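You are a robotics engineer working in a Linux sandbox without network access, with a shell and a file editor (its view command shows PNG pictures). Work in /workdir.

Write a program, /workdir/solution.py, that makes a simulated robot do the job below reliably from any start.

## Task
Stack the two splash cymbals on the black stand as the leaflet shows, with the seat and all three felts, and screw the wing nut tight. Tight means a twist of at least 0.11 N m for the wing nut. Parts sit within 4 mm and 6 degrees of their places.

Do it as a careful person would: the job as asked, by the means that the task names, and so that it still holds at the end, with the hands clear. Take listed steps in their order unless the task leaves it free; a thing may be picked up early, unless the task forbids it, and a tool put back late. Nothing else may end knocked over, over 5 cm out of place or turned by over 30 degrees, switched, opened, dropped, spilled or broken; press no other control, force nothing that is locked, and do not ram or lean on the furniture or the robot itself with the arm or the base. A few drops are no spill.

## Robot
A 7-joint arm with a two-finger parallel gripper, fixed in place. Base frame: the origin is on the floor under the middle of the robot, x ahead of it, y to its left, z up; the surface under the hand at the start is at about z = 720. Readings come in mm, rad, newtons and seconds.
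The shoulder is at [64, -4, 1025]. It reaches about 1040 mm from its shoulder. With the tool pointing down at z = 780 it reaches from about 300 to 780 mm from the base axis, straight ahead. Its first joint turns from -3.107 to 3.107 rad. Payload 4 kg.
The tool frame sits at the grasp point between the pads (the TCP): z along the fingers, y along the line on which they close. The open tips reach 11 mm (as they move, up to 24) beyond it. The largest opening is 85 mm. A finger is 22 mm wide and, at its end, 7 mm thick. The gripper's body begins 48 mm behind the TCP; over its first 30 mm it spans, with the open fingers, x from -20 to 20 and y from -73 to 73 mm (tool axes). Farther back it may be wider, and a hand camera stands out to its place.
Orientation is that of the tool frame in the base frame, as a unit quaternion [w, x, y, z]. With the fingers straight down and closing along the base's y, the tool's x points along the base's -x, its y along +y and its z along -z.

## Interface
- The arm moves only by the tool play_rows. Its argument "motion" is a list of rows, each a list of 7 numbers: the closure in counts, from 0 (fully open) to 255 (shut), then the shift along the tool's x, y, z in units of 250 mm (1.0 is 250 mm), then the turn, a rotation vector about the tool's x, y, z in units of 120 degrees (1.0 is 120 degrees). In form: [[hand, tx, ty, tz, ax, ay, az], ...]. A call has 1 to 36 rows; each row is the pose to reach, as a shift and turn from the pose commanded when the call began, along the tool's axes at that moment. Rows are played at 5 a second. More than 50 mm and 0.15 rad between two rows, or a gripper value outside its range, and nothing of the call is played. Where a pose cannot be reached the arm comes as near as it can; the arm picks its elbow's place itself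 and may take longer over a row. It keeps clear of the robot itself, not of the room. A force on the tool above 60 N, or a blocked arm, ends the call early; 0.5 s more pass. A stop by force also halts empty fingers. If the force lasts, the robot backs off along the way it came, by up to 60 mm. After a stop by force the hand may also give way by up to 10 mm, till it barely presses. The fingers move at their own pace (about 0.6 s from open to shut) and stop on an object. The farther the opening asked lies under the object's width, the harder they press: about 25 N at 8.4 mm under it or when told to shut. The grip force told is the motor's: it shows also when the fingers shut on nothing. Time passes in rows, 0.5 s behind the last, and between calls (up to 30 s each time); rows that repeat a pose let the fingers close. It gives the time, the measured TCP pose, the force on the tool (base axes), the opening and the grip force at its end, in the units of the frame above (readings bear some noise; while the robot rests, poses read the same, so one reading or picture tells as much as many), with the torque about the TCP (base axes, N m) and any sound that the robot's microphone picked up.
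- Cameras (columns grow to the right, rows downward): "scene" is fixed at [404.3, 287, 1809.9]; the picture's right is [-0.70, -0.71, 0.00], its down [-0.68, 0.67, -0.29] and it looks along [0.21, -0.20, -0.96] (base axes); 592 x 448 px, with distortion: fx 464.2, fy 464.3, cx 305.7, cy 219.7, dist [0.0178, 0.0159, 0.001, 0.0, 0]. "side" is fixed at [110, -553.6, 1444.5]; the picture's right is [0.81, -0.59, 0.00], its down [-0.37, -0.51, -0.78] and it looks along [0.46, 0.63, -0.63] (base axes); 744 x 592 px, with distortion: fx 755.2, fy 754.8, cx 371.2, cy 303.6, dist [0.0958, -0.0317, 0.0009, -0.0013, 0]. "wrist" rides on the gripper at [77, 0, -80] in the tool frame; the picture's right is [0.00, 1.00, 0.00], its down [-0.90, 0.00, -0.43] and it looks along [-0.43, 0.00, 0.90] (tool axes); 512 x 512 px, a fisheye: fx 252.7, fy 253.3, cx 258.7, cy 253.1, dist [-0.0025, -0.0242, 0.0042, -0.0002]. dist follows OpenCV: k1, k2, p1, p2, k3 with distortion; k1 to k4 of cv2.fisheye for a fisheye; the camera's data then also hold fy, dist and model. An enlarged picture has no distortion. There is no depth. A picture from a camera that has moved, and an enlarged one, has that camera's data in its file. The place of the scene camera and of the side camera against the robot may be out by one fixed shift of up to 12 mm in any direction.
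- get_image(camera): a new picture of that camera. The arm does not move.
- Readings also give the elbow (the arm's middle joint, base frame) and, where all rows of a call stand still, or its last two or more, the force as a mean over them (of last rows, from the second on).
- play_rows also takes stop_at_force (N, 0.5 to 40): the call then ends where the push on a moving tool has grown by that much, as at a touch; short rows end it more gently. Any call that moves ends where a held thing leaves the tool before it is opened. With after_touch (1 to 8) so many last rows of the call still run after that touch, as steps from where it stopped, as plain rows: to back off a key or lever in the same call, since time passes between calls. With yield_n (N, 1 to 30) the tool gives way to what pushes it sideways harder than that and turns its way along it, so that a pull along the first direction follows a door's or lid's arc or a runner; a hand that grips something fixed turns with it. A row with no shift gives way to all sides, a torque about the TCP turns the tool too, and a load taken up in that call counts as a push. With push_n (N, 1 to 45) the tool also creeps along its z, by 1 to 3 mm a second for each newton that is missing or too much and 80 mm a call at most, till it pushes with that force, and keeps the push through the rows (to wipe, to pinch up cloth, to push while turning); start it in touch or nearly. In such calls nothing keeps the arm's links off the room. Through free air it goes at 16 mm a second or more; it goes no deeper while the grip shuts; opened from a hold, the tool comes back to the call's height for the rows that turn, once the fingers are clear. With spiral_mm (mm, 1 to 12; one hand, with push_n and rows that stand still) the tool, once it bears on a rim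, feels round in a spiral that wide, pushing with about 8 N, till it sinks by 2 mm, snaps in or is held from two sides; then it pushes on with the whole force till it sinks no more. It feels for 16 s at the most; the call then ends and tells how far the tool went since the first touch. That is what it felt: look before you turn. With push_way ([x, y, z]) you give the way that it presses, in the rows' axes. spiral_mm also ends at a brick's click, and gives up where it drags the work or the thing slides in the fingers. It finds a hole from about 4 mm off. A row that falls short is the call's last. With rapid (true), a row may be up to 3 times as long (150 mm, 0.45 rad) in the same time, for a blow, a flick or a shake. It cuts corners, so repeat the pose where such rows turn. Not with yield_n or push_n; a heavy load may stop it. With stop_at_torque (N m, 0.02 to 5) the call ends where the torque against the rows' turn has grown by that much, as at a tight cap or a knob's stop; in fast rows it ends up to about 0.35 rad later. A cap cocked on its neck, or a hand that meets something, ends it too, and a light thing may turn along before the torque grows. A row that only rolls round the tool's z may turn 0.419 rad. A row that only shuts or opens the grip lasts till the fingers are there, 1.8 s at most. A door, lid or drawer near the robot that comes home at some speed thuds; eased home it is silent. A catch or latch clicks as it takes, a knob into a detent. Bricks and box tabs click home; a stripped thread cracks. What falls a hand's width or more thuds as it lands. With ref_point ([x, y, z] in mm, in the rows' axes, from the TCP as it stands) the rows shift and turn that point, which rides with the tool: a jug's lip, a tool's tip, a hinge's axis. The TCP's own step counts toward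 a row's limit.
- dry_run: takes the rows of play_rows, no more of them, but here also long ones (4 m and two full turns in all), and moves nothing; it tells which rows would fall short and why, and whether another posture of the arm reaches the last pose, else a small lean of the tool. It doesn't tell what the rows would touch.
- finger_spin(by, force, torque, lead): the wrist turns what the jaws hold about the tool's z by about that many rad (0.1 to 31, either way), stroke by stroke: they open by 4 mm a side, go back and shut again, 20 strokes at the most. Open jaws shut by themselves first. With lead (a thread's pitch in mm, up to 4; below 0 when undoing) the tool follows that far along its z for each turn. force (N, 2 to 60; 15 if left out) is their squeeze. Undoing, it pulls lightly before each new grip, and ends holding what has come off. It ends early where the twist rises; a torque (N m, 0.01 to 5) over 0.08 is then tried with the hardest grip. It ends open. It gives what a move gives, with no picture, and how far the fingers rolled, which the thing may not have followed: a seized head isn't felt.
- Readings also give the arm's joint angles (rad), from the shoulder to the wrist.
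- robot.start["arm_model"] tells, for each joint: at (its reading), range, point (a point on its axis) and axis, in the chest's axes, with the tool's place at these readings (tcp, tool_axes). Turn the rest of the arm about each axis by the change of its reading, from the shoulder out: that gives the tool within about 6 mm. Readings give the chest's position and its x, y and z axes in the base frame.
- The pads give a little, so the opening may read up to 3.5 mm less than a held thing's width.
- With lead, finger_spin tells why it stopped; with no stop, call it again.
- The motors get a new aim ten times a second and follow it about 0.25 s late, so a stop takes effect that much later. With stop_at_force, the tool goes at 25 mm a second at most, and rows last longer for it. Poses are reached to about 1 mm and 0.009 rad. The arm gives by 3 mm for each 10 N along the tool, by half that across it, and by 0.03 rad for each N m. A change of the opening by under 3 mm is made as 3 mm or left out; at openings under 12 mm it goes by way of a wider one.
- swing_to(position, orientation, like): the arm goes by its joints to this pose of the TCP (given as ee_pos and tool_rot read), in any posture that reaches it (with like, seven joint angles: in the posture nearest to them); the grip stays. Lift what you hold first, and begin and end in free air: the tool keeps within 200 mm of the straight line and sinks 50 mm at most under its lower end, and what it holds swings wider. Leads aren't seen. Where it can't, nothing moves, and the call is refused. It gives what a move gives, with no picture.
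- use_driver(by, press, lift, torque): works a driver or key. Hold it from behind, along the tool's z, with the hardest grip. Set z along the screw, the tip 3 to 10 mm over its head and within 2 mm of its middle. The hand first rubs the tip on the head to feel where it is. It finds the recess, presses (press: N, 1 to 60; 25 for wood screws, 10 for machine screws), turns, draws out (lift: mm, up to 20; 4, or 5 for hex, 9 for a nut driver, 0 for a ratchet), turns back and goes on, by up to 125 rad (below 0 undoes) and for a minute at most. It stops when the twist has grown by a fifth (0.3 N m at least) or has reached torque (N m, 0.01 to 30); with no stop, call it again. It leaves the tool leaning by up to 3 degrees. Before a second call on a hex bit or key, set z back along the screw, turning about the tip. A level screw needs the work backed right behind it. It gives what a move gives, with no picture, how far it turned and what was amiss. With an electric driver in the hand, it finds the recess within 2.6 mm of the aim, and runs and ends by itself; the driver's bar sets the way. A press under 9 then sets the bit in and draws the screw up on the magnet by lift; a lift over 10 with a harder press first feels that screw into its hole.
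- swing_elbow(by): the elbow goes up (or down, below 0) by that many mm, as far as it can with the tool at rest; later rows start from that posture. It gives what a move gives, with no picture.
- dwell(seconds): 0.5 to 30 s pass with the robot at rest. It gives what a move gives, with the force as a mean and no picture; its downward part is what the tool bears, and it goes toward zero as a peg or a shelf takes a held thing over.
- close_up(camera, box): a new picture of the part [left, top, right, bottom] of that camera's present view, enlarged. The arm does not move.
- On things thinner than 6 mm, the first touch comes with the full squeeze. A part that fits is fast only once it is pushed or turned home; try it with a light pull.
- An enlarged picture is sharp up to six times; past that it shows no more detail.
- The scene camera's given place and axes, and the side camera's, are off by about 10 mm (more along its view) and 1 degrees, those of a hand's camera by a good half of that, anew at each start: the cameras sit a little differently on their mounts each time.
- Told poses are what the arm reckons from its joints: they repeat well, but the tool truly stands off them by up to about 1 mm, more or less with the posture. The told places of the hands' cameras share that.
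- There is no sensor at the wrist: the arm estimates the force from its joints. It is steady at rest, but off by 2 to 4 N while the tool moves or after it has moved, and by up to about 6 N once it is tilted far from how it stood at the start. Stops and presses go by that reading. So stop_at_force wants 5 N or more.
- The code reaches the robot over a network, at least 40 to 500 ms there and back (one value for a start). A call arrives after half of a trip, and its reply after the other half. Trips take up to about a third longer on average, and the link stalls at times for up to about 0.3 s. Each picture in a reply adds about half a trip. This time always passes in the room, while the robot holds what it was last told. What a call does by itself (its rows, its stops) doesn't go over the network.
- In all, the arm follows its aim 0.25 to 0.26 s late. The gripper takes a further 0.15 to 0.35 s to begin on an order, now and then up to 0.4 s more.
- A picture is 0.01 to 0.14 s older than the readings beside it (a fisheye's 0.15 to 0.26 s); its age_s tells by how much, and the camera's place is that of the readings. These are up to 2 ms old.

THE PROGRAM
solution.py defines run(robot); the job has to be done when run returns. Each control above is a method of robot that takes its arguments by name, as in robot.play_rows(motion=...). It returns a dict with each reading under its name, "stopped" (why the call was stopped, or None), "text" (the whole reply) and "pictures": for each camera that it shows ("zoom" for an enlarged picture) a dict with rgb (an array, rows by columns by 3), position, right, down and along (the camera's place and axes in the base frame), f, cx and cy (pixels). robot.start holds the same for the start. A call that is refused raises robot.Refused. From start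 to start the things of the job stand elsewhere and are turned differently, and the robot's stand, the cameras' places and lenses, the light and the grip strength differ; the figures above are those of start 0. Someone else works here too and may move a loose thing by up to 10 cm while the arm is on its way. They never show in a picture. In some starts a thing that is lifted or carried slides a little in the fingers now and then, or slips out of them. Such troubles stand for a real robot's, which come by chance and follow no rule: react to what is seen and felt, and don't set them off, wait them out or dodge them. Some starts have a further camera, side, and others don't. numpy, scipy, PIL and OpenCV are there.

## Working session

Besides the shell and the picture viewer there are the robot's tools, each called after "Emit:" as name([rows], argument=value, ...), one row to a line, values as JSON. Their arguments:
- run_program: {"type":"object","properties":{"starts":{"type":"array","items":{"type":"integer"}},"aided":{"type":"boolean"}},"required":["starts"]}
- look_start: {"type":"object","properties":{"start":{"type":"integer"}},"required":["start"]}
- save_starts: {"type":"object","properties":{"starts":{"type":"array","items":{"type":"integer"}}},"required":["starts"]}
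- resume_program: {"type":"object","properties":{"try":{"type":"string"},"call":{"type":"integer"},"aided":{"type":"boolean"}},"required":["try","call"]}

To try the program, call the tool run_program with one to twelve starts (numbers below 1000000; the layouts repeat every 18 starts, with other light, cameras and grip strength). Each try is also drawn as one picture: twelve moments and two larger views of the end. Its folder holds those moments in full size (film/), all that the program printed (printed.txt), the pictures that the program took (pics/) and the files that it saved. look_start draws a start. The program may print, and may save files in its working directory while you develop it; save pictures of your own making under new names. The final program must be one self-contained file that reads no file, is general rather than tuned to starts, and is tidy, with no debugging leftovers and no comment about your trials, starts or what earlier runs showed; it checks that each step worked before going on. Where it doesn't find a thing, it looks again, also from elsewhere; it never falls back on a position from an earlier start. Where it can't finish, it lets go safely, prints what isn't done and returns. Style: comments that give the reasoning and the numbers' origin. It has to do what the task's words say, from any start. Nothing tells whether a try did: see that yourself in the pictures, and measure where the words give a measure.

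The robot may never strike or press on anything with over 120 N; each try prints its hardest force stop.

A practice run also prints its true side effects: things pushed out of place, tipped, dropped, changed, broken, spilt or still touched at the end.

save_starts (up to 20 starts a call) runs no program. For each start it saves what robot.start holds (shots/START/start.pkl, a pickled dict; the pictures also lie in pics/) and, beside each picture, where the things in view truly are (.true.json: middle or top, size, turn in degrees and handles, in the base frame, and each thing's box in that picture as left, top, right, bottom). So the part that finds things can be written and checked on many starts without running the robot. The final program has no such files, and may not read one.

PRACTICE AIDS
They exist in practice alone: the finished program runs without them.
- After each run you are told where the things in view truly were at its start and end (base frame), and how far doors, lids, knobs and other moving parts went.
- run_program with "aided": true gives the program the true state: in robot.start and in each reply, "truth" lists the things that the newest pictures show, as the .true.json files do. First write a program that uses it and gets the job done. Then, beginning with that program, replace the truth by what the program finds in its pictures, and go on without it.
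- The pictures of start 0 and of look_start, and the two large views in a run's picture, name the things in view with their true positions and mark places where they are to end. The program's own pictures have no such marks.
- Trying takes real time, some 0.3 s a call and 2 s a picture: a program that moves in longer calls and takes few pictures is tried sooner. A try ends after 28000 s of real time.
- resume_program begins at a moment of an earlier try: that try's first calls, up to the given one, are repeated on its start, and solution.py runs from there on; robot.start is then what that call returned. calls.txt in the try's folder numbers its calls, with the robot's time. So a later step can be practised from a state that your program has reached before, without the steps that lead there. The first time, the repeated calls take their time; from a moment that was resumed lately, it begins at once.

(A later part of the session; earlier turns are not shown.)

```bash
cd /workdir; cat src/g_job.py
```

```text
# ---------------------------------------------------------------- the job

TRAVEL = ROD_TOP + 65.0         # a TCP height at which a held seat still passes over the rod
# From the first pose the hand camera looks straight down on the whole table; the next two
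# are a half turn apart, which shows how the camera is mounted.  The rest look behind things.
OVERLOOK = Pose([400, 0, 1060], from_above(0, 25))
MOUNT_LOOKS = (Pose([520, -60, 940], from_above(90)), Pose([520, 60, 940], from_above(-90)))
FAR_LOOKS = (Pose([660, -180, 1020], from_above(-15, 25)), Pose([620, 220, 1020], from_above(20, 25)),
             Pose([360, -200, 1000], from_above(-35, 15)), Pose([360, 200, 1000], from_above(35, 15)))
BOW = 7.3                       # slope of a cymbal near its rim
OVERLAP = 30.0                  # how far the 37 mm long pads reach in from a cymbal's rim
CLEAR = OVERLAP + 24.0          # how far back from there the fingers pass the rim freely


@dataclass
class Grip:
    thing: Thing
    pose: Pose
    opening: float
    lean: float
    room: float


def way_up(pose):
    """How far back along the fingers the travelling height lies."""
    return max(TRAVEL - pose.position[2], 0) / -pose.axes[2, 2]


def approaches(thing):
    """Groups of ways to take a small part, the best first, as (yaw, lean, roll, degrees askew)."""
    if thing.fallen:
        # Across its wing tips, and with the hand over its top, a fallen nut can be stood up again.
        foot = bearing(-thing.fit.axis)
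        for lean, roll in ((15, 0), (5, 0), (50, 180), (42, 180)):
            yield [(foot + off, lean, roll, off) for off in (0, -8, 8)]
    if thing.part is NUT and not thing.fallen:
        # The wings have to stay between the jaws; they have 36 degrees of play there.
        yaws = [(thing.wings + off + half, off) for off in (0, -12, 12, -24, 24) for half in (0, 180)]
    else:
        yaws = [(yaw, 0) for yaw in range(0, 360, 10)]
    for lean in (0, 15, 25, 35, 45, 52, 58):
        yield [(yaw, lean, roll, off) for yaw, off in yaws for roll in ((180, 0) if lean else (180,))]


def plan_grip(bench, thing):
    """The best grip on a small part that leaves room for the hand, or None."""
    part, tight = thing.part, []
    if thing.fallen:
        spot, width, opening, tips = at(thing.fit.point(17), TABLE), 50, 66, 1.5
    else:
        spot, width, opening, tips = thing.fit.foot, part.width, part.opening, part.tips
    hand = hand_points(opening)
    for group in approaches(thing):
        options = []
        for yaw, lean, roll, askew in group:
            # The grip's middle lies 6 mm up the pads; a leaning finger's corner reaches lower.
            height = tips + 11 * np.sin(np.radians(lean)) + 6 * np.cos(np.radians(lean))
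            pose = Pose(spot + height * UP, from_above(yaw, lean, roll)).back(tip_reach(width) - 6)
            path = [pose.back(d) for d in np.linspace(0, way_up(pose), 14)]
            if joint_margin(path) > 0:
                carried = part_points(part, Fit(pose.inside(thing.place), pose.axes[2]))
                room = min(bench.room(path, hand, thing), bench.room(path[1:], carried, thing) + 3)
                merit = min(room, 15) - abs(posture([pose])[0, 6]) - abs(askew) / 8
                options.append((merit, Grip(thing, pose, opening, lean, room)))
        roomy = [option for option in options if option[1].room > 7]
        if roomy:
            return max(roomy, key=lambda option: option[0])[1]
        tight += [grip for _, grip in options if grip.room > 2.5]
    return max(tight, key=lambda grip: grip.room - grip.lean / 15, default=None)


class Job:
    def __init__(self, robot):
        self.arm = Arm(robot)
        self.eyes = Eyes(robot, self.arm)
        self.bench = Bench(self.eyes)
        self.load = None        # the thing in the jaws, with its fit in the tool frame
        self.pinched = None     # the pose in which the last cymbal was taken

    # ------------------------------------------------------------ getting about

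    def held(self):
        """The load's fit in the base frame."""
        return Fit(self.arm.pose.outside(self.load.fit.foot), self.arm.pose.axes @ self.load.fit.axis)

    def hold(self, part, fit):
        pose = self.arm.pose
        self.load = Thing(part, Fit(pose.inside(fit.foot), fit.axis @ pose.axes))

    def body(self):
        """Points of the hand and its load, in the tool frame."""
        load = [part_points(self.load.part, self.load.fit)] if self.load else []
        return np.concatenate([hand_points(self.arm.width), *load])

    def rise(self):
        """To the travelling height: straight up where that is free, else back along the fingers."""
        aim = self.arm.aim
        if way_up(aim) > 3:
            path = aim.steps(aim.lifted(TRAVEL), 15)
            free = self.bench.room(path, hand_points(self.arm.width)) > 3 and joint_margin(path) > -0.1
            self.arm.move(path[-1] if free else aim.back(way_up(aim)))

    def travel(self, goal):
        """Go to a pose above the things, by a detour where the direct way is blocked."""
        arm, bench, body = self.arm, self.bench, self.body()
        if arm.aim.distance(goal) < 60:
            return None if arm.aim.distance(goal) < 3 else arm.move(goal)
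        needed = min(15, bench.room([arm.pose], body) - 2, bench.room([goal], body) - 2)
        middle = tool_pose((arm.reply["joint angles"] + posture([goal])[0]) / 2)
        detours = [[middle.moved([-pull, 0, rise])] for pull in (0, 70, 140, 210) for rise in (0, 70)]
        for stops in [[], *detours, [OVERLOOK]]:
            path = swing_path(arm.reply["joint angles"], *posture([*stops, goal]))
            if joint_margin([*stops, goal]) > -0.1 and bench.room(path, body) > needed:
                if all(arm.swing(stop) for stop in [*stops, goal]):
                    return None
        raise Trouble("no free way for the hand")

    def overlook(self):
        self.travel(OVERLOOK)
        if self.arm.opening < 85:
            self.arm.grip(85)
        self.bench.update(self.eyes.wide())

    def prepare(self):
        """Look the table over and learn how the hand camera is mounted."""
        self.travel(OVERLOOK)
        views = [self.eyes.wide()]
        self.bench.update(views[0])
        for pose in MOUNT_LOOKS:
            self.travel(pose)
            views.append(self.eyes.wide())
        self.eyes.mount["wrist"] = calibrate([view.picture for view in views])
        self.bench = Bench(self.eyes)
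        self.bench.update(View(views[-1].picture, self.eyes.mount["wrist"]))

    def lacking(self):
        """The parts that are neither on the stack nor known to be on the table."""
        bench = self.bench
        missing = [part for part in ORDER if len(bench.every(part)) + bench.stack.count(part) < ORDER.count(part)]
        return missing + [STAND] * (bench.stand is None)

    def looks(self):
        """Poses from which to see what the overlook does not: under the large cymbal, and behind things."""
        if LARGE in self.bench.stack and self.bench.stand is not None:
            ahead = bearing(self.bench.stand - SHOULDER)
            for yaw in ahead + np.array([150, 90, 30, -30, -90, -150]):
                yield Pose(at(self.bench.stand + 130 * rot("z", yaw)[:, 0], TRAVEL), from_above(yaw))
        yield from FAR_LOOKS

    def survey(self):
        """Look the table over, and from other places too for as long as something is not found."""
        self.overlook()
        for pose in self.looks():
            if self.lacking() and joint_margin([pose]) > 0 and self.bench.room([pose], hand_points(85)) > 20:
                self.travel(pose)
                self.bench.update(self.eyes.wide())
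        if self.lacking():
            self.bench.clutter = []     # what was dismissed may have been the part after all
        if self.bench.stand is None:
            raise Trouble("the stand is not in sight")

    # ------------------------------------------------------------ the small parts

    def sight(self, thing, search):
        """Find a small part afresh where a grip on it was planned.  Gives how far off that it is."""
        view = self.eyes.close(thing.place + 15 * UP, thing.part.radius + search + 8)
        seen, was = self.bench.identify(view, thing.part, thing.place, search), copy(thing)
        if not seen:
            self.bench.forget(thing)
            raise Trouble(f"the {thing.part.name} is no longer where it was")
        thing.fit, thing.wings = seen.fit, seen.wings
        turned = max(abs(wrap(seen.wings - was.wings, 180)), np.degrees(np.linalg.norm(tipping(seen.fit.axis, was.fit.axis))))
        if gap(seen.place, was.place) > search / 2 or turned > 14:
            raise Trouble(f"the {thing.part.name} has moved")
        return seen.place - was.place

    def pick(self, grip, keep=False):
        """Take a small part up: to the travelling height to keep it, else just off the table."""
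        thing, pose, arm, bench = grip.thing, grip.pose, self.arm, self.bench
        part = thing.part
        self.travel(pose.back(way_up(pose)))
        arm.move(pose.back(55), opening=grip.opening)
        pose = pose.moved(self.sight(thing, 14))
        bench.touched.add(part)
        arm.move(pose.back(32))
        if arm.feel(pose, 8) and arm.pose.distance(pose) > 4:
            raise Trouble(f"the fingers met something beside the {part.name}")
        self.sight(thing, 7)
        arm.grip(0)
        # A felt squashes to 0.7 of its width; a fallen nut may be caught at any.
        if not 0.6 * part.width < arm.width < (grip.opening if thing.fallen else part.width + 3):
            raise Trouble(f"the jaws missed the {part.name}")
        bench.things.remove(thing)
        self.hold(part, thing.fit)
        self.load.fit.foot[1] = 0.0         # the jaws have centred it
        arm.move(pose.back(12), pose.back(way_up(pose) if keep else 45 / -pose.axes[2, 2]), pace=30)

    def holding_pose(self, foot, yaw, tilt=0.0):
        """The pose that has the load's foot at a place, its axis at most so far from upright,
        and the tool turned to a yaw."""
        held = self.held()
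        righting = tipping(held.axis, UP) * max(1 - tilt / max(held.tilt, 0.01), 0)
        axes = rotvec(righting) @ self.arm.pose.axes
        axes = rot("z", yaw - bearing(np.cross(axes[:, 1], -UP))) @ axes
        return Pose(foot - axes @ self.load.fit.foot, axes)

    def plan_yaw(self, foot, rise, tilt=0.0, wrist=0.0, direct=False):
        """The yaw with room for lowering the load to a place, near a wrist angle (rad), or None.
        With direct, the straight way from here to the top of that descent has to be free too."""
        body, hand, options = self.body(), hand_points(self.arm.width + 16), []
        for yaw in range(0, 360, 10):
            pose = self.holding_pose(foot, yaw, tilt)
            path = [pose.moved(z * UP) for z in np.linspace(0, rise, 8)]
            if pose.axes[2, 2] > -0.5 or joint_margin(path) < 0:
                continue
            room = self.bench.room(path, hand[hand[:, 2] < -20])        # the finger tips are meant to come close
            if direct:
                way = self.arm.aim.steps(path[-1], 20)
                smooth = np.abs(np.diff(posture([self.arm.aim, *way]), axis=0)).max() < 0.4
                room = min(room, self.bench.room(way, body) - 5) if smooth and joint_margin(way) > -0.1 else 0
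            if room > 2:
                options.append((min(room, 20) - 4 * abs(posture([pose])[0, 6] - wrist), yaw))
        return max(options)[1] if options else None

    def put_down(self):
        """Stand the load on a free spot, by a low way if there is one.  A nut that was taken up lying is
        turned as far toward upright as the hand can lean; from 30 degrees it drops onto its foot."""
        arm = self.arm
        spot = self.bench.free_spot(at(arm.pose.position, TABLE))
        for low, tilt in [*product([True], range(0, 25, 4)), *product([False], range(0, 140, 4))]:
            foot = spot + (11 * np.sin(np.radians(tilt)) + 17 * max(-np.cos(np.radians(tilt)), 0)) * UP
            yaw = self.plan_yaw(foot, 45 if low else TRAVEL - TABLE, tilt, arm.reply["joint angles"][6], low)
            if yaw is not None:
                break
        else:
            raise Trouble(f"no room to put the {self.load.part.name} down")
        pose = self.holding_pose(foot, yaw, tilt)
        if not low:
            self.rise()
            self.travel(pose.lifted(TRAVEL))
        arm.move(pose.moved(45 * UP), pose.moved(15 * UP))
        arm.feel(pose.moved(0.3 * UP))
        self.let_go(min(max(self.load.part.opening, arm.width + 16), 85))
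        self.rise()

    def let_go(self, opening):
        self.load = None
        self.arm.grip(opening)

    def awkward(self):
        """The parts that would be hard to get at once the large cymbal overhangs the table."""
        if LARGE in self.bench.stack:
            return []
        later = copy(self.bench)
        later.stack = list(ORDER[:-1])
        later.things = [thing for thing in later.things if thing.part is not LARGE]
        return [thing for thing in later.every(FELT) + later.every(NUT) if gap(thing.fit.foot, later.stand) < 260
                for grip in [plan_grip(later, thing)] if not grip or grip.room < 7]

    def take(self, part):
        """Get one such part into an upright grip; one that needs another grip is first set down anew."""
        for _ in range(4):
            grips = [grip for thing in self.bench.every(part) for grip in [plan_grip(self.bench, thing)] if grip]
            if not grips:
                for thing in self.bench.every(part):
                    self.bench.forget(thing)
                raise Trouble(f"no {part.name} is in sight and in reach")
            # Taking the one closest to the robot first clears the way to the cymbals.
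            urgent = self.awkward() if len(grips) > 1 else []
            grip = min(grips, key=lambda grip: (grip.thing not in urgent, grip.lean, grip.pose.position[0]))
            upright = grip.lean == 0 and not grip.thing.fallen
            self.pick(grip, keep=upright)
            if upright:
                return
            self.put_down()
            self.survey()
        raise Trouble(f"the {part.name} can't be taken upright")

    def gather(self):
        """Bring the awkward parts out into the open."""
        for _ in range(3):
            grip = next(filter(None, (plan_grip(self.bench, thing) for thing in self.awkward())), None)
            if not grip:
                return
            self.pick(grip)
            self.put_down()
            self.overlook()

    def find_rod(self, view, search=10.0, part=None):
        """The rod's tip, found by way of the uppermost part or of one that should lie on that."""
        stack = self.bench.stack
        z = self.bench.level() if part else self.bench.level(len(stack) - 1) if stack else TABLE
        part = part or (stack[-1] if stack else STAND)
< truncated lines 295-362 >
...], []
        for yaw in range(-100, 101, 5):
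            for flip in (1, -1):
                pivot = thing.fit.foot + 16 * rot("z", yaw)[:, 0]
                foot = pivot - 16 * (rot("z", yaw) @ rot("y", tilt))[:, 0]
                pose, fit = self.pinch(part, foot, yaw, tilt, flip)
                opening = 2 * (pose.position[2] - thing.fit.point(part.rings[0][1])[2] + 6.5)
                path = [pose.back(CLEAR).lifted(z) for z in np.linspace(1000, pose.position[2] + 30, 6)]
                path += [pose.back(d) for d in np.linspace(CLEAR, 0, 4)] + [pose.lifted(z) for z in (850, 900, 940)]
                margin = joint_margin(path)
                if margin > 0:
                    room = bench.room(path, hand_points(opening), thing)
                    takes.append((min(room, 25) + 40 * min(margin, 0.25), room, yaw, flip, pose, fit, opening))
                lay = self.pinch(part, at(bench.stand, bench.level() + 4), yaw, laying, flip)[0]
                path = [lay.lifted(z) for z in (930, 890, 860)] + [lay, lay.back(CLEAR / 2)]
                path += [lay.back(CLEAR).lifted(z) for z in np.linspace(lay.position[2], 1000, 5)]
                margin = joint_margin(path)
                if margin > 0:
                    hand = hand_points(14)
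                    room = bench.room(path, hand[hand[:, 2] < -30], thing)
                    lays.append((min(room, 25) + 40 * min(margin, 0.25), room, yaw, flip, lay))
        pairs = [(take[0] + lay[0] - 0.05 * abs(take[2] - lay[2]), take, lay)
                 for take in takes for lay in lays if take[3] == lay[3] and min(take[1], lay[1]) > 6]
        for _, take, lay in sorted(pairs, key=lambda pair: -pair[0])[:40]:
            swings = swing_path(*posture([lay[4].back(CLEAR).lifted(1000), OVERLOOK, take[4].back(CLEAR).lifted(1000)]))
            carry = take[4].lifted(940).steps(lay[4].lifted(930))
            if bench.room(swings, hand_points(85)) > 10 and joint_margin(carry) > -0.05:
                return take[4], take[5], lay[4], take[6]
        return None

    def aim_scene_camera(self):
        """Correct the scene camera so that it sees the rod's tip where the hand camera did."""
        self.eyes.mount["scene"] = np.zeros(6)
        view = self.eyes.close(at(self.bench.stand, self.bench.level()), 70, "scene")
        tip, below = self.find_rod(view, 45)
        if below.support < 0.4:
            raise Trouble("the stand is not where it was")
        seen = tip if tip.support > 0.4 else below
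        self.eyes.mount["scene"][:3] = at(self.bench.stand - seen.foot, 0) @ view.axes

    def see_cymbal(self, part, guess, search, sags=(0,)):
        """A cymbal at the fingers, which may hang from them by some angle more than guessed.
        The scene camera has it in full view, where the hand camera sees it edge-on."""
        view = self.eyes.close(guess.point(-15), part.radius + search + 8, "scene")
        fits = []
        for sag in sags:
            turn = rotvec(np.radians(sag) * unit(np.cross(UP, self.arm.pose.axes[:, 2])))
            foot = self.arm.pose.position + turn @ (guess.foot - self.arm.pose.position)
            fits.append(find(view, part.rings, Fit(foot, turn @ guess.axis), search, tilt=6.0))
            if fits[-1].support > 0.7:
                break
        return max(fits, key=lambda fit: fit.support), view

    def lift_cymbal(self, part):
        """Take a cymbal off its rest.  Gives the pose in which to lay it on."""
        arm, bench = self.arm, self.bench
        if not bench.every(part):
            raise Trouble(f"the {part.name} is not on its rest")
        thing = bench.every(part)[0]

        def look():
            return find(self.eyes.close(thing.fit.point(-15), part.radius + 15), part.rings, thing.fit, 6, tilt=2.0)

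        self.travel(OVERLOOK)
        thing.fit = look()
        plan = self.plan_cymbal(thing)
        if not plan:
            raise Trouble(f"no room to take the {part.name}")
        take, fit, lay, opening = plan
        self.travel(take.back(CLEAR).lifted(1000))
        arm.move(take.back(CLEAR).lifted(890), opening=opening)
        there = look()
        self.aim_scene_camera()
        before = self.see_cymbal(part, thing.fit, 20)[0]
        if there.support < 0.4 or gap(there.foot, thing.fit.foot) > 8:
            raise Trouble(f"the {part.name} has moved")
        arm.move(take.back(CLEAR))
        if arm.feel(take, 8, 8):
            raise Trouble(f"the fingers met something at the {part.name}")
        if before.support > 0.6 and gap(self.see_cymbal(part, before, 10)[0].foot, before.foot) > 3:
            raise Trouble(f"the {part.name} has moved")
        arm.play([arm.aim] * 11, np.r_[np.linspace(opening, 0, 8), 0, 0, 0])
        if not 0.6 < arm.width < 5:
            raise Trouble(f"the jaws missed the {part.name}")
        bench.things.remove(thing)
        self.hold(part, fit)
        bench.touched.add(part)
        self.pinched = take
        arm.move(take.moved(24 * UP), pace=6)
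        arm.move(take.lifted(940), pace=20)
        return lay

    def see_held_cymbal(self):
        """Measure how the cymbal sits in the jaws; it sags and may slide.  Unseen, it is taken as it was."""
        part, pose = self.load.part, self.arm.pose
        fit, view = self.see_cymbal(part, self.held(), 22, (0, 8, 16, -8))
        if fit.support > 0.45:
            # One picture gives no height, but the rim has to pass between the pads.
            rim = ring_points(fit, part.radius - 10, part.rings[0][1] + 0.8)[0]
            pinched = pose.inside(rim[np.linalg.norm(rim - pose.position, axis=1).argmin()])
            fit.foot = view.slide(fit.foot, fit.foot[2] - pinched[1] * pose.axes[2, 1])
            self.hold(part, fit)

    def centre_cymbal(self, z):
        """Bring the cymbal's hole to a height on the rod's axis; it has 1.25 mm of play on the sleeve."""
        for _ in range(4):
            miss = at(self.bench.stand, z) - self.held().foot
            if np.hypot(*miss[:2]) < 1.2 and abs(miss[2]) < 3:
                return
            self.arm.feel(self.arm.aim.moved(miss))
            self.see_held_cymbal()

    def lay_cymbal(self, lay):
        arm = self.arm
        arm.move(lay.lifted(930), pace=30)
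        self.see_held_cymbal()
        self.centre_cymbal(ROD_TOP + 8)
        for _ in range(3):
            self.centre_cymbal(ROD_TOP - 10)
            arm.feel(arm.aim.moved((self.bench.level() + 4 - self.held().foot[2]) * UP), pace=4)
            self.see_held_cymbal()
            if self.held().foot[2] < SLEEVE_TOP - 2:
                break
        self.leave_cymbal()

    def leave_cymbal(self):
        """The rim sinks onto the lower finger, and slides off it as the hand backs out."""
        self.let_go(max(14, self.arm.opening))
        self.arm.move(self.arm.aim.back(CLEAR), pace=6)
        self.arm.move(self.arm.aim.lifted(1000))

    # ------------------------------------------------------------ the wing nut

    def turn(self, centre, degrees, lead=0.0, **limits):
        """Turn the hand clockwise about the rod, 8 degrees a row."""
        start = self.arm.aim
        turns = np.linspace(0, degrees, int(abs(degrees) / 8) + 2)[1:]
        return self.arm.play([Pose(centre + rot("z", -a) @ (start.position - centre) - lead * a / 360 * UP,
                                   rot("z", -a) @ start.axes) for a in turns], **limits)

    def find_nut(self):
        """The nut on the rod and its wings, at whichever height down to its seat it fits best."""
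        stand, seat = self.bench.stand, self.bench.level(len(ORDER) - 1)
        view = self.eyes.close(at(stand, seat + 17), 38)
        fits = [find(view, NUT.rings, Fit(at(stand, z)), 4, height=3.0) for z in (seat + 1, seat + 6, seat + 11)]
        nut = max(fits, key=lambda fit: fit.support)
        if nut.support < 0.75 or gap(nut.foot, stand) > 6:
            return None
        return Thing(NUT, nut, find_wings(view, nut)[0])

    def screw_down(self):
        """Half turns with the jaws on the nut's body, till it no longer follows them.

        The arm reads a twist only to about 0.2 N m, so the proof is taken from the pads: they slip
        on the round body at 0.3 to 0.5 N m, well over the 0.11 asked for.  That also keeps the last
        turn from straining the thread or dragging the stand round."""
        arm, bench = self.arm, self.bench
        seat = bench.level(len(ORDER) - 1)
        ahead = bearing(bench.stand - SHOULDER)

        def wind_back(nut):
            """Roll the open hand as far back as the wrist allows, with the wings between the jaws."""
            start, goal = wrap(bearing(arm.aim.axes[:, 0]) - ahead), wrap(nut.wings - ahead - 60, 180) + 60
            place = at(nut.fit.foot, max(nut.fit.foot[2], seat) + 5 + tip_reach(NUT.width))
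            count = int(abs(goal - start) / 8) + 2
            arm.play([Pose(place, from_above(ahead + yaw)) for yaw in [*np.linspace(start, goal, count), goal]], 70)
            return goal

        self.travel(Pose(at(bench.stand, TRAVEL), from_above(ahead)))
        arm.grip(70)
        if arm.feel(arm.aim.lifted(ROD_TOP + 24)):
            raise Trouble("the fingers met something beside the wing nut")
        nut, resisted = self.find_nut(), False
        for _ in range(36):     # the 9 turns down to the felt take about 18 strokes
            if not nut:
                raise Trouble("the wing nut is not to be seen on the rod")
            stroke = wind_back(nut) + 90
            # Seen from the two ends of a stroke, the camera's errors cancel.
            before = self.find_nut() or nut
            centre = (nut.fit.foot + before.fit.foot) / 2
            bench.stand = at(centre, TABLE)
            arm.move(Pose(at(centre, arm.aim.position[2]), arm.aim.axes))
            arm.grip(0)
            gripped = abs(arm.width - NUT.width) < 4
            testing = gripped and resisted
            if testing:
                self.turn(centre, 26)       # within the wings' play between the jaws
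            elif gripped:
                # A first small turn takes up the joints' friction, which would read as a twist.
                twist = arm.twist
                self.turn(centre, 7)
                # Until the thread has surely taken, the nut is pressed down instead of followed.
                press = {"push_n": 5} if centre[2] > ROD_TOP - 8 else {"lead": PITCH}
                resisted = arm.twist - twist > 0.25 or self.turn(centre, stroke - 7, stop_at_torque=0.22, **press)
            arm.grip(70)
            nut = self.find_nut()
            if testing and nut:
                followed = abs(wrap(before.wings - nut.wings, 180))
                if followed < 11 and centre[2] > seat + 6:
                    raise Trouble("it sticks on the thread")
                if followed < 11:
                    return
                resisted = followed < 19
        raise Trouble("the wing nut does not get tight")

    # ------------------------------------------------------------ the whole

    def is_on(self, part):
        """Whether the next part lies in its place.  A felt that has caught on the sleeve is freed."""
        arm, bench = self.arm, self.bench
        ahead = bearing(bench.stand - SHOULDER)
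        if part in CYMBALS:
            self.travel(OVERLOOK)
        elif np.linalg.norm(arm.pose.position - at(bench.stand, TRAVEL)) > 15:
            self.travel(Pose(at(bench.stand, TRAVEL), from_above(ahead)))
        if part is NUT:
            return self.find_nut() is not None
        for turn in (0, 90, 45, None):
            view = self.eyes.close([at(bench.stand, bench.level()), at(bench.stand, ROD_TOP)], part.radius + 14)
            tip, fit = self.find_rod(view, part=part)
            threaded = part in CYMBALS or (tip.support > 0.35 and gap(tip.foot, fit.foot) < 2.5)
            if fit.support > 0.55 and fit.tilt < 10 and threaded and (part is not FELT or is_red(view, fit)):
                return True
            heights = np.arange(bench.level(), SLEEVE_TOP + 5, 4)
            if turn is None or part is not FELT or not any(is_red(view, Fit(at(bench.stand, z))) for z in heights):
                return False
            # Closing the jaws round it centres it, and it drops as they open.
            pose = Pose(at(bench.stand, SLEEVE_TOP + tip_reach(FELT.width)), from_above(ahead + turn))
            self.travel(pose.lifted(TRAVEL))
            arm.grip(60)
            arm.feel(pose)
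            arm.grip(0)
            arm.grip(60)
            arm.move(pose.lifted(TRAVEL))

    def withdraw(self):
        """Get the hand out and up, with anything that it still holds put down."""
        arm = self.arm
        if self.load:
            arm.grip(0)
            if arm.width < 0.6:
                self.load = None
        if arm.pose.axes[2, 2] > -0.5:
            if self.load:
                arm.move(arm.aim.lifted(940), self.pinched.lifted(940), self.pinched.moved(30 * UP), pace=20)
                arm.feel(self.pinched)
            self.leave_cymbal()
            return
        if not self.load and arm.width > arm.opening + 3:
            arm.grip(min(arm.width + 14, 85))
        self.rise()
        if self.load:
            self.put_down()

    def add(self, part):
        """Put the next part on the stack.  After a slip or a miss it is sought and taken again."""
        for attempt in range(12):
            try:
                if attempt:
                    self.withdraw()
                    self.overlook()
                # A step that was cut short may still have left the part in its place.
                if not (attempt and part in self.bench.touched and part in self.lacking() and self.is_on(part)):
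                    self.survey()
                    if part is LARGE:
                        self.gather()
                    if part in CYMBALS:
                        self.lay_cymbal(self.lift_cymbal(part))
                    else:
                        self.take(part)
                        self.thread(part)
                    if not self.is_on(part):
                        raise Trouble("it is not in its place")
                if part is NUT:
                    self.screw_down()
                self.bench.stack.append(part)
                return
            except (Trouble, self.arm.robot.Refused) as trouble:
                print(f"With the {part.name}: {trouble}.  Looking again.")
        raise Trouble(f"the {part.name} could not be put on")


def run(robot):
    job = Job(robot)
    try:
        job.prepare()
        for part in ORDER:
            job.add(part)
        print("The stack is complete and the wing nut is tight.")
    except (Trouble, robot.Refused) as trouble:
        left = ", ".join(part.name for part in ORDER[len(job.bench.stack):])
        print(f"Stopped: {trouble}.  Not in place: {left}.  The wing nut is not tight.")
    with suppress(Trouble, robot.Refused):
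        job.withdraw()
        job.travel(OVERLOOK)
```

```bash
cd /workdir; sed -n 290,366p src/g_job.py; cat x_drop.py; cat dev_tail.py
```

```text
    def find_rod(self, view, search=10.0, part=None):
        """The rod's tip, found by way of the uppermost part or of one that should lie on that."""
        stack = self.bench.stack
        z = self.bench.level() if part else self.bench.level(len(stack) - 1) if stack else TABLE
        part = part or (stack[-1] if stack else STAND)
        below = find(view, part.rings, Fit(at(self.bench.stand, z)), search, tilt=0.01 if part is STAND else 3.0)
        return find(view, ROD_TIP, Fit(at(below.foot, ROD_TOP)), 2.5), below

    def line_up(self, yaw):
        """Hover over the rod and measure it and the load in one picture.  Gives the rod's tip."""
        part, arm = self.load.part, self.arm
        for _ in range(3):
            # With 50 mm between them the hand camera sees the tip past the load.
            self.travel(self.holding_pose(at(self.bench.stand, ROD_TOP + 50), yaw))
            expected = self.held()
            view = self.eyes.close([expected.point(part.solids[-1][2]), expected.foot,
                                    at(self.bench.stand, self.bench.level())], 28)
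            tip, below = self.find_rod(view)
            if tip.support < 0.4 or below.support < 0.25:
                raise Trouble("the rod is not where it was")
            self.bench.stand = at(tip.foot, TABLE)
            squash = (arm.width - 0.5) / part.width if part is FELT else 1.0
            fit = find(view.unsquashed(arm.pose, squash), part.rings, expected, 8, tilt=6.0, height=1.5)
            if fit.support < 0.4:
                raise Trouble(f"the {part.name} is not in the fingers as it was")
            self.hold(part, fit)
            self.load.fit.foot[1] *= squash
            if fit.tilt < 3:
                return tip.foot
        raise Trouble(f"the {part.name} won't stay upright")

    def thread(self, part):
        """Put the held seat, felt or nut over the rod."""
        arm = self.arm
        # A squashed felt does not pass the seat's sleeve; it drops home once it is let go there.
        # The nut slides 5.5 mm down the rod till its thread stops it.
        end = {SEAT: self.bench.level() + 0.5, FELT: SLEEVE_TOP + 1, NUT: ROD_TOP - 8}[part]
        # The nut starts with the wrist wound back, so that it gets most of a turn in one go.
        yaw = self.plan_yaw(at(self.bench.stand, end), ROD_TOP + 50 - end, wrist=2.6 if part is NUT else 0.0)
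        if yaw is None:
            raise Trouble("no room for the hand at the stand")
        tip = self.line_up(yaw)
        over = Pose(tip - arm.pose.axes @ self.load.fit.foot, arm.pose.axes) if self.held().tilt < 1.5 \
            else self.holding_pose(tip, yaw)
        arm.move(over.moved(6 * UP))
        if arm.feel(over.moved((end - ROD_TOP) * UP)) and self.held().foot[2] > ROD_TOP - 3:
            arm.play([arm.aim] * 2, push_n=8, spiral_mm=4)
            if self.held().foot[2] > ROD_TOP - 3.5:
                raise Trouble(f"the {part.name} does not go onto the rod")
            if self.held().foot[2] > end + 2:
                arm.feel(arm.aim.moved((end - self.held().foot[2]) * UP))
        if part is NUT:
            self.turn(self.held().foot, np.degrees(posture([arm.aim])[0, 6] + 2.6), push_n=5)
        self.let_go(60 if part is NUT else part.opening)
        arm.move(arm.aim.lifted(TRAVEL))

    # ------------------------------------------------------------ the cymbals

    @staticmethod
    def pinch(part, foot, yaw, tilt, flip):
        """The pose that holds a cymbal by its rim, the near side raised by a tilt, and the cymbal's fit."""
        lean = rot("z", yaw) @ rot("y", tilt)
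        rim = foot + lean @ [-part.radius, 0, part.rings[0][1] - 0.5]
        return Pose(rim, from_aside(yaw, tilt - BOW, flip)).back(tip_reach(0) - OVERLAP), Fit(foot, lean[:, 2])

    def plan_cymbal(self, thing):
        """From which side to take a cymbal and from which to lay it on, as (take, its fit, lay, opening).

        The rim is too close to the table for a level hand, so the jaws close with the hand a
        little high: the lower finger tips the cymbal about the far edge of its rest's column."""
        part, bench = thing.part, self.bench
        tilt, laying = (12.0, 8.0) if part is LARGE else (15.0, 9.5)
        takes, lays = [], []
        for yaw in range(-100, 101, 5):
            for flip in (1, -1):
                pivot = thing.fit.foot + 16 * rot("z", yaw)[:, 0]
                foot = pivot - 16 * (rot("z", yaw) @ rot("y", tilt))[:, 0]

def _run(robot):
    job=Job(robot); arm=job.arm; job.prepare(); job.survey()
    rng=np.random.default_rng(int(abs(job.bench.stand[0]*10)))
    drops=0
    for k in range(12):
        try:
            if k: job.withdraw()
            job.survey(); job.take(NUT)
            print('TAKEN upright after',drops)
            if drops==4: job.put_down(); break
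            spot=job.bench.free_spot(at(arm.pose.position,TABLE))
            job.travel(Pose(at(spot,TRAVEL),from_above(bearing(spot-SHOULDER)+rng.uniform(-90,90))))
            p=Pose(at(spot,830),arm.aim.axes@rot('x',rng.uniform(15,40)*rng.choice([-1,1])))
            arm.move(p); job.let_go(85); arm.move(arm.aim.lifted(TRAVEL)); drops+=1
            print('DROPPED')
        except Trouble as t: print(t)


# ================= development logging (not part of the program)
import sys as _sys, pickle as _pk, time as _tm, traceback as _tb
from PIL import Image as _Im
np.set_printoptions(precision=1, suppress=True, linewidth=200)
_L=open('log.txt','w'); _S={'truth':{}, 'n':0, 't':0, 'last':None, 'job':None}
def _log(*a): print('%6.1f'%_S['t'],*a,file=_L,flush=True)
def _who(k=2):
    f=_sys._getframe(k); out=[]
    while f and len(out)<3:
        n=f.f_code.co_name
        if n not in('play','read','<listcomp>','w','<lambda>','_wrap','call'): out.append(n)
        f=f.f_back
    return '<'.join(out)
def _truth(rep):
    T=rep.get('truth')
    if not T: return
    seen=_S['truth']
    for t in T:
        if 'rest' in t['name']: continue
        key=(t['name'],tuple(t['centre']),t.get('tilt'))
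        if key not in seen:
            seen[key]=1; _log('      TRUE',t['name'],t['centre'],'tilt',t.get('tilt'),'yaw',t.get('yaw'),t.get('foot_top_z'))
    _S['last']=T
class _Rob:
    def __init__(s,r): s._r=r; s.start=r.start; s.Refused=r.Refused; s.k=0
    def __getattr__(s,n):
        f=getattr(s._r,n)
        def call(**kw):
            s.k+=1
            try: rep=f(**kw)
            except s.Refused as e: _log('REFUSED',n,e); raise
            _S['t']=rep.get('t',_S['t'])
            if n in('get_image','close_up'):
                _S['pic']=s.k
                _log('#%d'%s.k,n,kw.get('camera'),kw.get('box',''),_who())
            else:
                ex={k:v for k,v in kw.items() if k not in('motion','position','orientation','like')}
                _log('#%d'%s.k,_who(),len(kw.get('motion',[])),ex or '','p',rep['ee_pos'],'F',rep['contact_force'],'Tz',rep['torque'][2],'w',rep['gripper_width'],rep['gripper_force'],'q3/7',rep['joint angles'][2],rep['joint angles'][6],('STOP '+rep['stopped']) if rep['stopped'] else '')
                if any(w in rep['text'] for w in('thud','crack','click','sound','heard')) or 'spiral_mm' in kw: _log('      TEXT',rep['text'][-400:].replace('\n',' | '))
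            _truth(rep)
            return rep
        return call
_find=find
def _save(view,rings,fit,tag):
    im=view.colours.astype(np.uint8).copy()
    for r,h,seen in rings:
        P,Sp=ring_points(fit,r,h,36)
        if seen!=WHOLE: P=P[(Sp*(view.position-P)).sum(1)>0]
        for u in view.project(P):
            if np.abs(u).max()<1e4: cv2.circle(im,(int(round(u[0])),int(round(u[1]))),1,(0,255,255),-1)
    _S['n']+=1; _Im.fromarray(im).save('f%03d_%s.jpg'%(_S['n'],tag),quality=85)
    _DATA.append(dict(n=_S['n'],pic=_S.get('pic'),tag=tag,rings=rings,picture={k:v for k,v in view.picture.items() if k!='rgb'},foot=fit.foot,axis=fit.axis,support=fit.support,pos=view.position,axes=view.axes,truth=_S['last'],tool=(_S['job'].arm.pose.position,_S['job'].arm.pose.axes)))
_DATA=[]
def _name(rings):
    for p in (STAND,SEAT,FELT,NUT,LARGE,SMALL):
        if rings[0]==p.rings[0]: return p.name.split()[-1 if p is NUT else 0]
    return 'tip'
def find(view,rings,guess,search,**k):
    F=_find(view,rings,guess,search,**k); w=_who(); tag=_name(rings)
    if 'find_nut' in w: return F
    _save(view,rings,F,w.split('<')[0]+'_'+tag); _DATA[-1].update(guess=(guess.foot,guess.axis),search=search,k=k)
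    _log('   FIND f%03d'%_S['n'],w,tag,F.foot,'d',F.foot-guess.foot,'tilt %.1f sup %.2f'%(F.tilt,F.support)); return F
_ffn=find_fallen_nut
def find_fallen_nut(view,place,search):
    F=_ffn(view,place,search); _save(view,NUT.rings+((11,0,WHOLE),),F,'fallen'); _DATA[-1].update(guess=(place,UP),search=search)
    _log('   FALLEN f%03d'%_S['n'],_who(),F.point(12),'dir %.0f tilt %.0f sup %.2f'%(bearing(F.axis),F.tilt,F.support)); return F
def _wrap(cls,name,show):
    f=getattr(cls,name)
    def w(self,*a,**k):
        t0=_tm.process_time(); r=f(self,*a,**k); show(self,a,r,_tm.process_time()-t0); return r
    setattr(cls,name,w)
_wrap(Bench,'update',lambda s,a,r,dt:_log('   BENCH',s.stand,[(t.part.name.split()[0],t.place[:2].round().tolist(),'FALLEN' if t.fallen else t.wings) for t in s.things],'cpu %.1f'%dt))
_pg=plan_grip
def plan_grip(b,t):
    r=_pg(b,t); _log('   GRIP',t.part.name,t.fit.foot,r and (r.lean,round(r.room),posture([r.pose])[0])); return r
_wrap(Job,'plan_cymbal',lambda s,a,r,dt:_log('   CYMBAL',r and (bearing(r[0].axes[:,2]),bearing(r[2].axes[:,2]),r[3],posture([r[0],r[2]]).tolist()),'cpu %.1f'%dt))
_wrap(Job,'see_held_cymbal',lambda s,a,r,dt:_log('   HELD',s.held().foot,'tilt %.1f'%s.held().tilt,'rod',s.bench.stand[:2]))
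_wrap(Job,'plan_yaw',lambda s,a,r,dt:r is not None and _log('   PLAN_YAW',a,r,'cpu %.1f'%dt))
_wrap(Job,'is_on',lambda s,a,r,dt:_log('   IS_ON',a[0].name,r))
def _fn(s,a,r,dt): _log('   NUT',r and (r.fit.foot,round(r.fit.support,2),r.wings))
_wrap(Job,'find_nut',_fn)
_init=Job.__init__
def _ji(s,r): _S['job']=s; _init(s,r)
Job.__init__=_ji
_print=print
def print(*a,**k):
    _print(*a,**k)
    if 'file' not in k: _log('PRINT',*a)
_run=run
def run(robot):
    try: _run(_Rob(robot))
    except BaseException:
        _log(_tb.format_exc()); _print(_tb.format_exc()[-600:])
    finally:
        j=_S['job']; _log('MOUNT',j.eyes.mount); _pk.dump((_DATA,j.eyes.mount),open('data.pkl','wb'))
        b=j.bench; _Im.fromarray(np.stack([b.bare*120,(b.to_wall<1)*255,(b.to_edge>0)*90+b.seen*90],-1).astype(np.uint8)).save('map.png')
```

```bash
cd /workdir; cat src/c_rings.py
```

```text
# ---------------------------------------------------------------- fitting circular edges

def tone(colours):
    """Compressed colours, so that edges in shade count as much as lit ones."""
    return np.log(colours + 30.0)


def edge_directions(colours, step=1.0):
    """Per pixel (cos, sin) of twice the edge's angle, fading out for faint edges.  A step is the
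    size of the finest detail that counts, in pixels."""
    image = blur(tone(colours), 0.8 * step)
    gx = cv2.Sobel(image, cv2.CV_32F, 0, 1, scale=step / 8)
    gy = cv2.Sobel(image, cv2.CV_32F, 1, 0, scale=step / 8)
    xx, yy, xy = (gx * gx).sum(-1), (gy * gy).sum(-1), (gx * gy).sum(-1)
    total = xx + yy + 0.05 ** 2          # 5 % per step lies well above the grain
    return (xx - yy) / total, 2 * xy / total


def ring_scores(view, rings, centre, half, step, axis=UP):
    """For each place of a grid square to a part's axis, how well the part there explains the picture."""
    whole = [(r, h) for r, h, seen in rings if seen == WHOLE and r > 2.5 * step]
    total = 0.0
    for radius, height in whole:
        pad = int(radius / step) + 3
        points = grid(centre + height * axis, np.add(half, pad * step), step, axis)
        colours, inside = view.plan(points)
        x, y = np.mgrid[-pad:pad + 1, -pad:pad + 1]
        band = np.exp(-(np.hypot(x, y) - radius / step) ** 2)
        twice = 2 * np.arctan2(y, x)
        for field, wave in zip(edge_directions(colours), (np.cos(twice), np.sin(twice))):
            kernel = (band * wave / band.sum()).astype(np.float32)
            total = total + cv2.filter2D(field * inside, -1, kernel)[pad:-pad, pad:-pad]
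    return total / len(whole), grid(centre, half, step, axis)


def peaks(scores, points, count, apart):
    """The best places of a score map, at least so far apart, with their scores."""
    scores = scores.copy()
    for _ in range(count):
        best = np.unravel_index(np.argmax(scores), scores.shape)
        yield points[best], float(scores[best])
        scores[np.linalg.norm(points - points[best], axis=-1) < apart] = -np.inf


class Fit:
    """Where a part is: the middle of its foot, its axis, and the share of its edges seen there."""

    def __init__(self, foot, axis=UP, support=0.0):
        self.foot, self.axis, self.support = np.array(foot, float), np.array(axis, float), support

    @property
    def tilt(self):
        return float(np.degrees(np.arccos(np.clip(self.axis[2], -1, 1))))

    def point(self, height):
        return self.foot + height * self.axis


def ring_points(fit, radius, height, count=72):
    """Points round a ring of a part, and the outward directions there."""
    first = unit(np.cross(np.eye(3)[np.abs(fit.axis).argmin()], fit.axis))
    turn = np.linspace(0, 2 * np.pi, count, endpoint=False)[:, None]
    spokes = np.cos(turn) * first + np.sin(turn) * np.cross(fit.axis, first)
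    return fit.point(height) + radius * spokes, spokes


def ring_offsets(view, ring, fit, reach):
    """Look across one ring for its edge.  Per point: how it moves with the part's pose, how far
    off the edge is (both in mm across the line of sight), how clear it is, and a pixel's size."""
    radius, height, seen = ring
    points, spokes = ring_points(fit, radius, height, 72 if radius < 30 else 144)
    facing = (spokes * unit(view.position - points)).sum(1)
    pixels = view.project(points)
    keep = view.holds(pixels, 4) & ((seen == WHOLE) | (facing > 0.05))
    if keep.sum() < 3:
        return None
    points, spokes, pixels = points[keep], spokes[keep], pixels[keep]
    shifts = np.stack([view.project(points + e) - pixels for e in np.eye(3)], -1)
    along = unit(np.einsum("nij,nj->ni", shifts, np.cross(fit.axis, spokes)))
    normal = along[:, ::-1] * (1, -1)
    pixel = np.sqrt(2 / (shifts ** 2).sum((1, 2)))

    reach = max(reach, 2.0 * pixel.mean())
    step = max(0.6 * pixel.mean(), reach / 16)
    offsets = np.arange(-reach - 2 * step, reach + 2.5 * step, step)
    lines = pixels[:, None] + offsets[None, :, None] * (normal / pixel[:, None])[:, None]
    profile = cv2.GaussianBlur(tone(sample(view.colours, lines)), (5, 1), 1.0)
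    slope = np.linalg.norm(np.gradient(profile, axis=1), axis=-1)
    crest = np.zeros_like(slope, bool)
    crest[:, 1:-1] = (slope[:, 1:-1] >= slope[:, :-2]) & (slope[:, 1:-1] > slope[:, 2:])
    # Of several edges on a line, a clear one near the expected place is the right one.
    merit = crest * np.sqrt(slope) * np.exp(-0.5 * (offsets / (0.6 * reach)) ** 2)
    rows, best = np.arange(len(points)), np.clip(merit.argmax(1), 1, len(offsets) - 2)
    before, top, after = (slope[rows, best + k] for k in (-1, 0, 1))
    found = offsets[best] + step * np.clip(
        0.5 * (before - after) / np.minimum(before - 2 * top + after, -1e-9), -1, 1)
    clear = crest[rows, best] * top ** 2 / (top ** 2 + 0.015 ** 2)

    moves = np.einsum("ni,nij->nj", normal, shifts) * pixel[:, None]
    lever = np.cross(points - fit.foot, moves)
    return np.column_stack([moves, lever[:, 1], -lever[:, 0]]), found, clear, pixel


def fit_rings(views, rings, start, reach=2.0, sideways=50.0, height=0.01, tilt=0.01):
    """Refine a part's pose; sideways, height and tilt say how far it may be off the start's."""
    fit = Fit(start.foot, start.axis)
    prior = 1 / np.array([sideways, sideways, height, np.radians(tilt), np.radians(tilt)])
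    for width in (reach, reach, reach / 2, reach / 2, 0.7, 0.7):
        parts = [ring_offsets(view, ring, fit, width) for view in views for ring in rings]
        parts = [p for p in parts if p]
        if not parts:
            return Fit(start.foot, start.axis)
        jacobian, found, clear, pixel = (np.concatenate(p) for p in zip(*parts))
        tolerance = np.maximum(0.3, 0.5 * pixel)
        so_far = np.r_[fit.foot - start.foot, (fit.axis - start.axis)[:2]]
        change = np.zeros(5)
        for scale in (max(width, 1.0) / 0.3, max(width, 1.0) / 0.6, 1.5, 1, 1):
            misfit = (found - jacobian @ change) / tolerance
            weight = clear / (1 + (misfit / scale) ** 2) ** 2 / (4 * tolerance) ** 2
            change = np.linalg.solve(jacobian.T * weight @ jacobian + np.diag(prior ** 2),
                                     jacobian.T * weight @ found - prior ** 2 * so_far)
        support = float(np.mean(clear * (np.abs(misfit) < 1.3)))
        fit = Fit(fit.foot + change[:3], unit(fit.axis + [*change[3:], 0]), support)
    return fit


def find(view, rings, guess, search, tilt=0.01, height=None):
    """The best fit of a part that stands about as guessed, within a search distance.

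    The camera's errors change a part's apparent size by up to 3 %.  So unless the height itself
    is asked for, the distance is left free, and the fit then slid to the guess's height."""
    step = min(2.0, min(radius for radius, _, _ in rings) / 6)
    scores, points = ring_scores(view, rings, guess.foot, search, step, guess.axis)
    freedom = height or 0.03 * np.linalg.norm(view.position - guess.foot)
    fits = [fit_rings([view], rings, Fit(place, guess.axis), max(1.0, 1.5 * step, 0.04 * rings[0][0]),
                      height=freedom, tilt=tilt) for place, _ in peaks(scores, points, 3, 4 * step)]
    best = max(fits, key=lambda fit: fit.support)
    return best if height else Fit(view.slide(best.foot, guess.foot[2]), best.axis, best.support)


def strokes(corners, count=4):
    """Short pieces (n, 2, 3) of the line through some corners."""
    points = np.concatenate([np.linspace(a, b, count + 1) for a, b in zip(corners, corners[1:])])
    pieces = np.stack([points[:-1], points[1:]], 1)
    return pieces[np.ptp(pieces, axis=1).any(1)]


def alignments(view, pieces, slack):
    """For sets of short lines (sets, n, 2, 3), how well the picture's edges run along each of them."""
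    pixels = view.project(pieces)
    right, down = np.moveaxis(pixels[:, :, 1] - pixels[:, :, 0], -1, 0)
    length = np.hypot(right, down) + 1e-6
    pixel = np.linalg.norm(pieces[0, 0, 0] - view.position) / view.picture["f"]
    directions = np.dstack(edge_directions(view.colours, max(1.0, 0.4 / pixel)))
    field = sample(blur(directions, slack / pixel), pixels.mean(2))
    along = field[..., 0] * (right ** 2 - down ** 2) - field[..., 1] * 2 * right * down
    return along / length / length.mean(1, keepdims=True)


NUDGES = np.array(list(product((0, -1, 1), repeat=3)))


def outline_support(view, outline, play):
    """The share of an outline that has an edge along it, within some play."""
    return float(alignments(view, outline + play * NUDGES[:, None, None], 0.2).max(0).mean())


def find_wings(view, nut):
    """The direction of an upright nut's wings, and how much of their outline shows."""
    def face(side, corners):
        return np.concatenate([strokes([(end * r, 2.5 * side, z) for r, z in corners]) for end in (1, -1)])

    angles = np.arange(0.0, 180, 2)
    both = np.concatenate([face(1, WING[:-1]), face(-1, WING[:-1])])
    angle = angles[alignments(view, np.array([nut.foot + both @ rot("z", a).T for a in angles]), 0.5).mean(1).argmax()]
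    near = np.sign((view.position - nut.foot) @ rot("z", angle)[:, 1])
    in_view = np.concatenate([face(near, WING[:-1]), face(-near, WING[:3])])
    return float(angle), outline_support(view, nut.foot + in_view @ rot("z", angle).T, 0.6)


def find_fallen_nut(view, place, search):
    """The best fit of a nut that lies near a place.  It rests on its side, rolled by up to 20 degrees
    onto a wing, or on its head, tipped by 44; either way its axis is 11 mm high at 12 from the foot."""
    arc = [(11 * np.cos(a), 11 * np.sin(a)) for a in np.linspace(0.3, np.pi - 0.3, 7)]
    outline = np.concatenate([strokes([(end * r, 2.5, z - 12) for r, z in WING], 3) for end in (1, -1)]
                             + [strokes([(x, y, z - 12) for x, y in arc], 1) for z in (0, 17)])

    def best_of(middles, frames, slack):
        pieces = middles.reshape(-1, 1, 1, 1, 3) + outline @ frames.transpose(0, 2, 1)[:, None]
        best = alignments(view, pieces.reshape(-1, *outline.shape), slack).mean(1).argmax()
        return middles.reshape(-1, 3)[best // len(frames)], frames[best % len(frames)]

    fits = []
    for pitch, roll in ((0, -18), (0, 0), (0, 18), (44, 0)):
        frames = np.array([from_aside(yaw, pitch, 1) @ rot("z", roll) for yaw in range(0, 360, 10)])
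        middle, frame = best_of(grid(place + 11 * UP, search, 3.0), frames, 1.5)
        for step in (1.2, 1.2, 0.8, 0.8, 0.5, 0.5, 0.3, 0.3):
            ways = np.array([*view.axes.T[:2], 0.02 * (middle - view.position)])     # right, down, farther
            middle, frame = best_of(middle + step * NUDGES @ ways, rotvec(0.06 * step * NUDGES) @ frame, step)
        support = outline_support(view, middle + outline @ frame.T, 0.35)
        fits.append(Fit(view.slide(middle, place[2] + 11) - 12 * frame[:, 2], frame[:, 2], support))
    return max(fits, key=lambda fit: fit.support)


def ring_tone(view, fit, radius, height):
    """The typical red, green and blue tone round a ring of a part."""
    return np.median(tone(view.plan(ring_points(fit, radius, height)[0][None])[0][0]), axis=0)


def is_red(view, fit):
    """Felt is about 0.8 redder than green in tone, grey things about 0."""
    red, green, blue = ring_tone(view, fit, 13.0, 12.7)
    return red - green > 0.35 and green - blue < 0.25
```

```bash
cd /workdir; grep -n "PRINT" runs/020_start41/log.txt | cut -c1-170; echo; grep -n "PRINT" runs/020_start39/log.txt | cut -c1-170; echo;  grep -n "PRINT" runs/020_start46/log.txt | cut -c1-170
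```

```text
82:  54.1 PRINT TAKEN upright after 0
91:  64.6 PRINT the arm fell short of its pose
99:  70.8 PRINT the arm fell short of its pose
107:  75.9 PRINT the arm fell short of its pose
115:  81.1 PRINT the arm fell short of its pose
123:  86.4 PRINT the arm fell short of its pose
131:  92.0 PRINT the arm fell short of its pose
168: 124.0 PRINT TAKEN upright after 0
177: 132.9 PRINT DROPPED
229: 184.5 PRINT stopped in row 6: the held thing left the tool; the commanded pose is now the measured one
253: 206.5 PRINT TAKEN upright after 1
261: 220.1 PRINT DROPPED
312: 258.4 PRINT the jaws missed the wing nut
327: 273.3 PRINT the wing nut is no longer where it was
381: 316.1 PRINT the jaws missed the wing nut

60:  52.3 PRINT TAKEN upright after 0
69:  58.6 PRINT DROPPED
96:  85.9 PRINT TAKEN upright after 1
104: 100.0 PRINT DROPPED
125: 118.2 PRINT TAKEN upright after 2
133: 125.8 PRINT DROPPED
185: 181.4 PRINT no wing nut is in sight and in reach
208: 198.9 PRINT TAKEN upright after 3
216: 206.5 PRINT the arm fell short of its pose
252: 240.1 PRINT TAKEN upright after 3
260: 252.3 PRINT DROPPED
329: 318.4 PRINT TAKEN upright after 4

54:  51.1 PRINT TAKEN upright after 0
63:  63.3 PRINT DROPPED
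85:  87.2 PRINT the jaws missed the wing nut
101: 109.6 PRINT the wing nut is no longer where it was
127: 136.5 PRINT TAKEN upright after 1
135: 143.0 PRINT DROPPED
199: 202.3 PRINT TAKEN upright after 2
207: 211.8 PRINT DROPPED
228: 227.5 PRINT TAKEN upright after 3
236: 234.5 PRINT DROPPED
260: 254.0 PRINT TAKEN upright after 4
```

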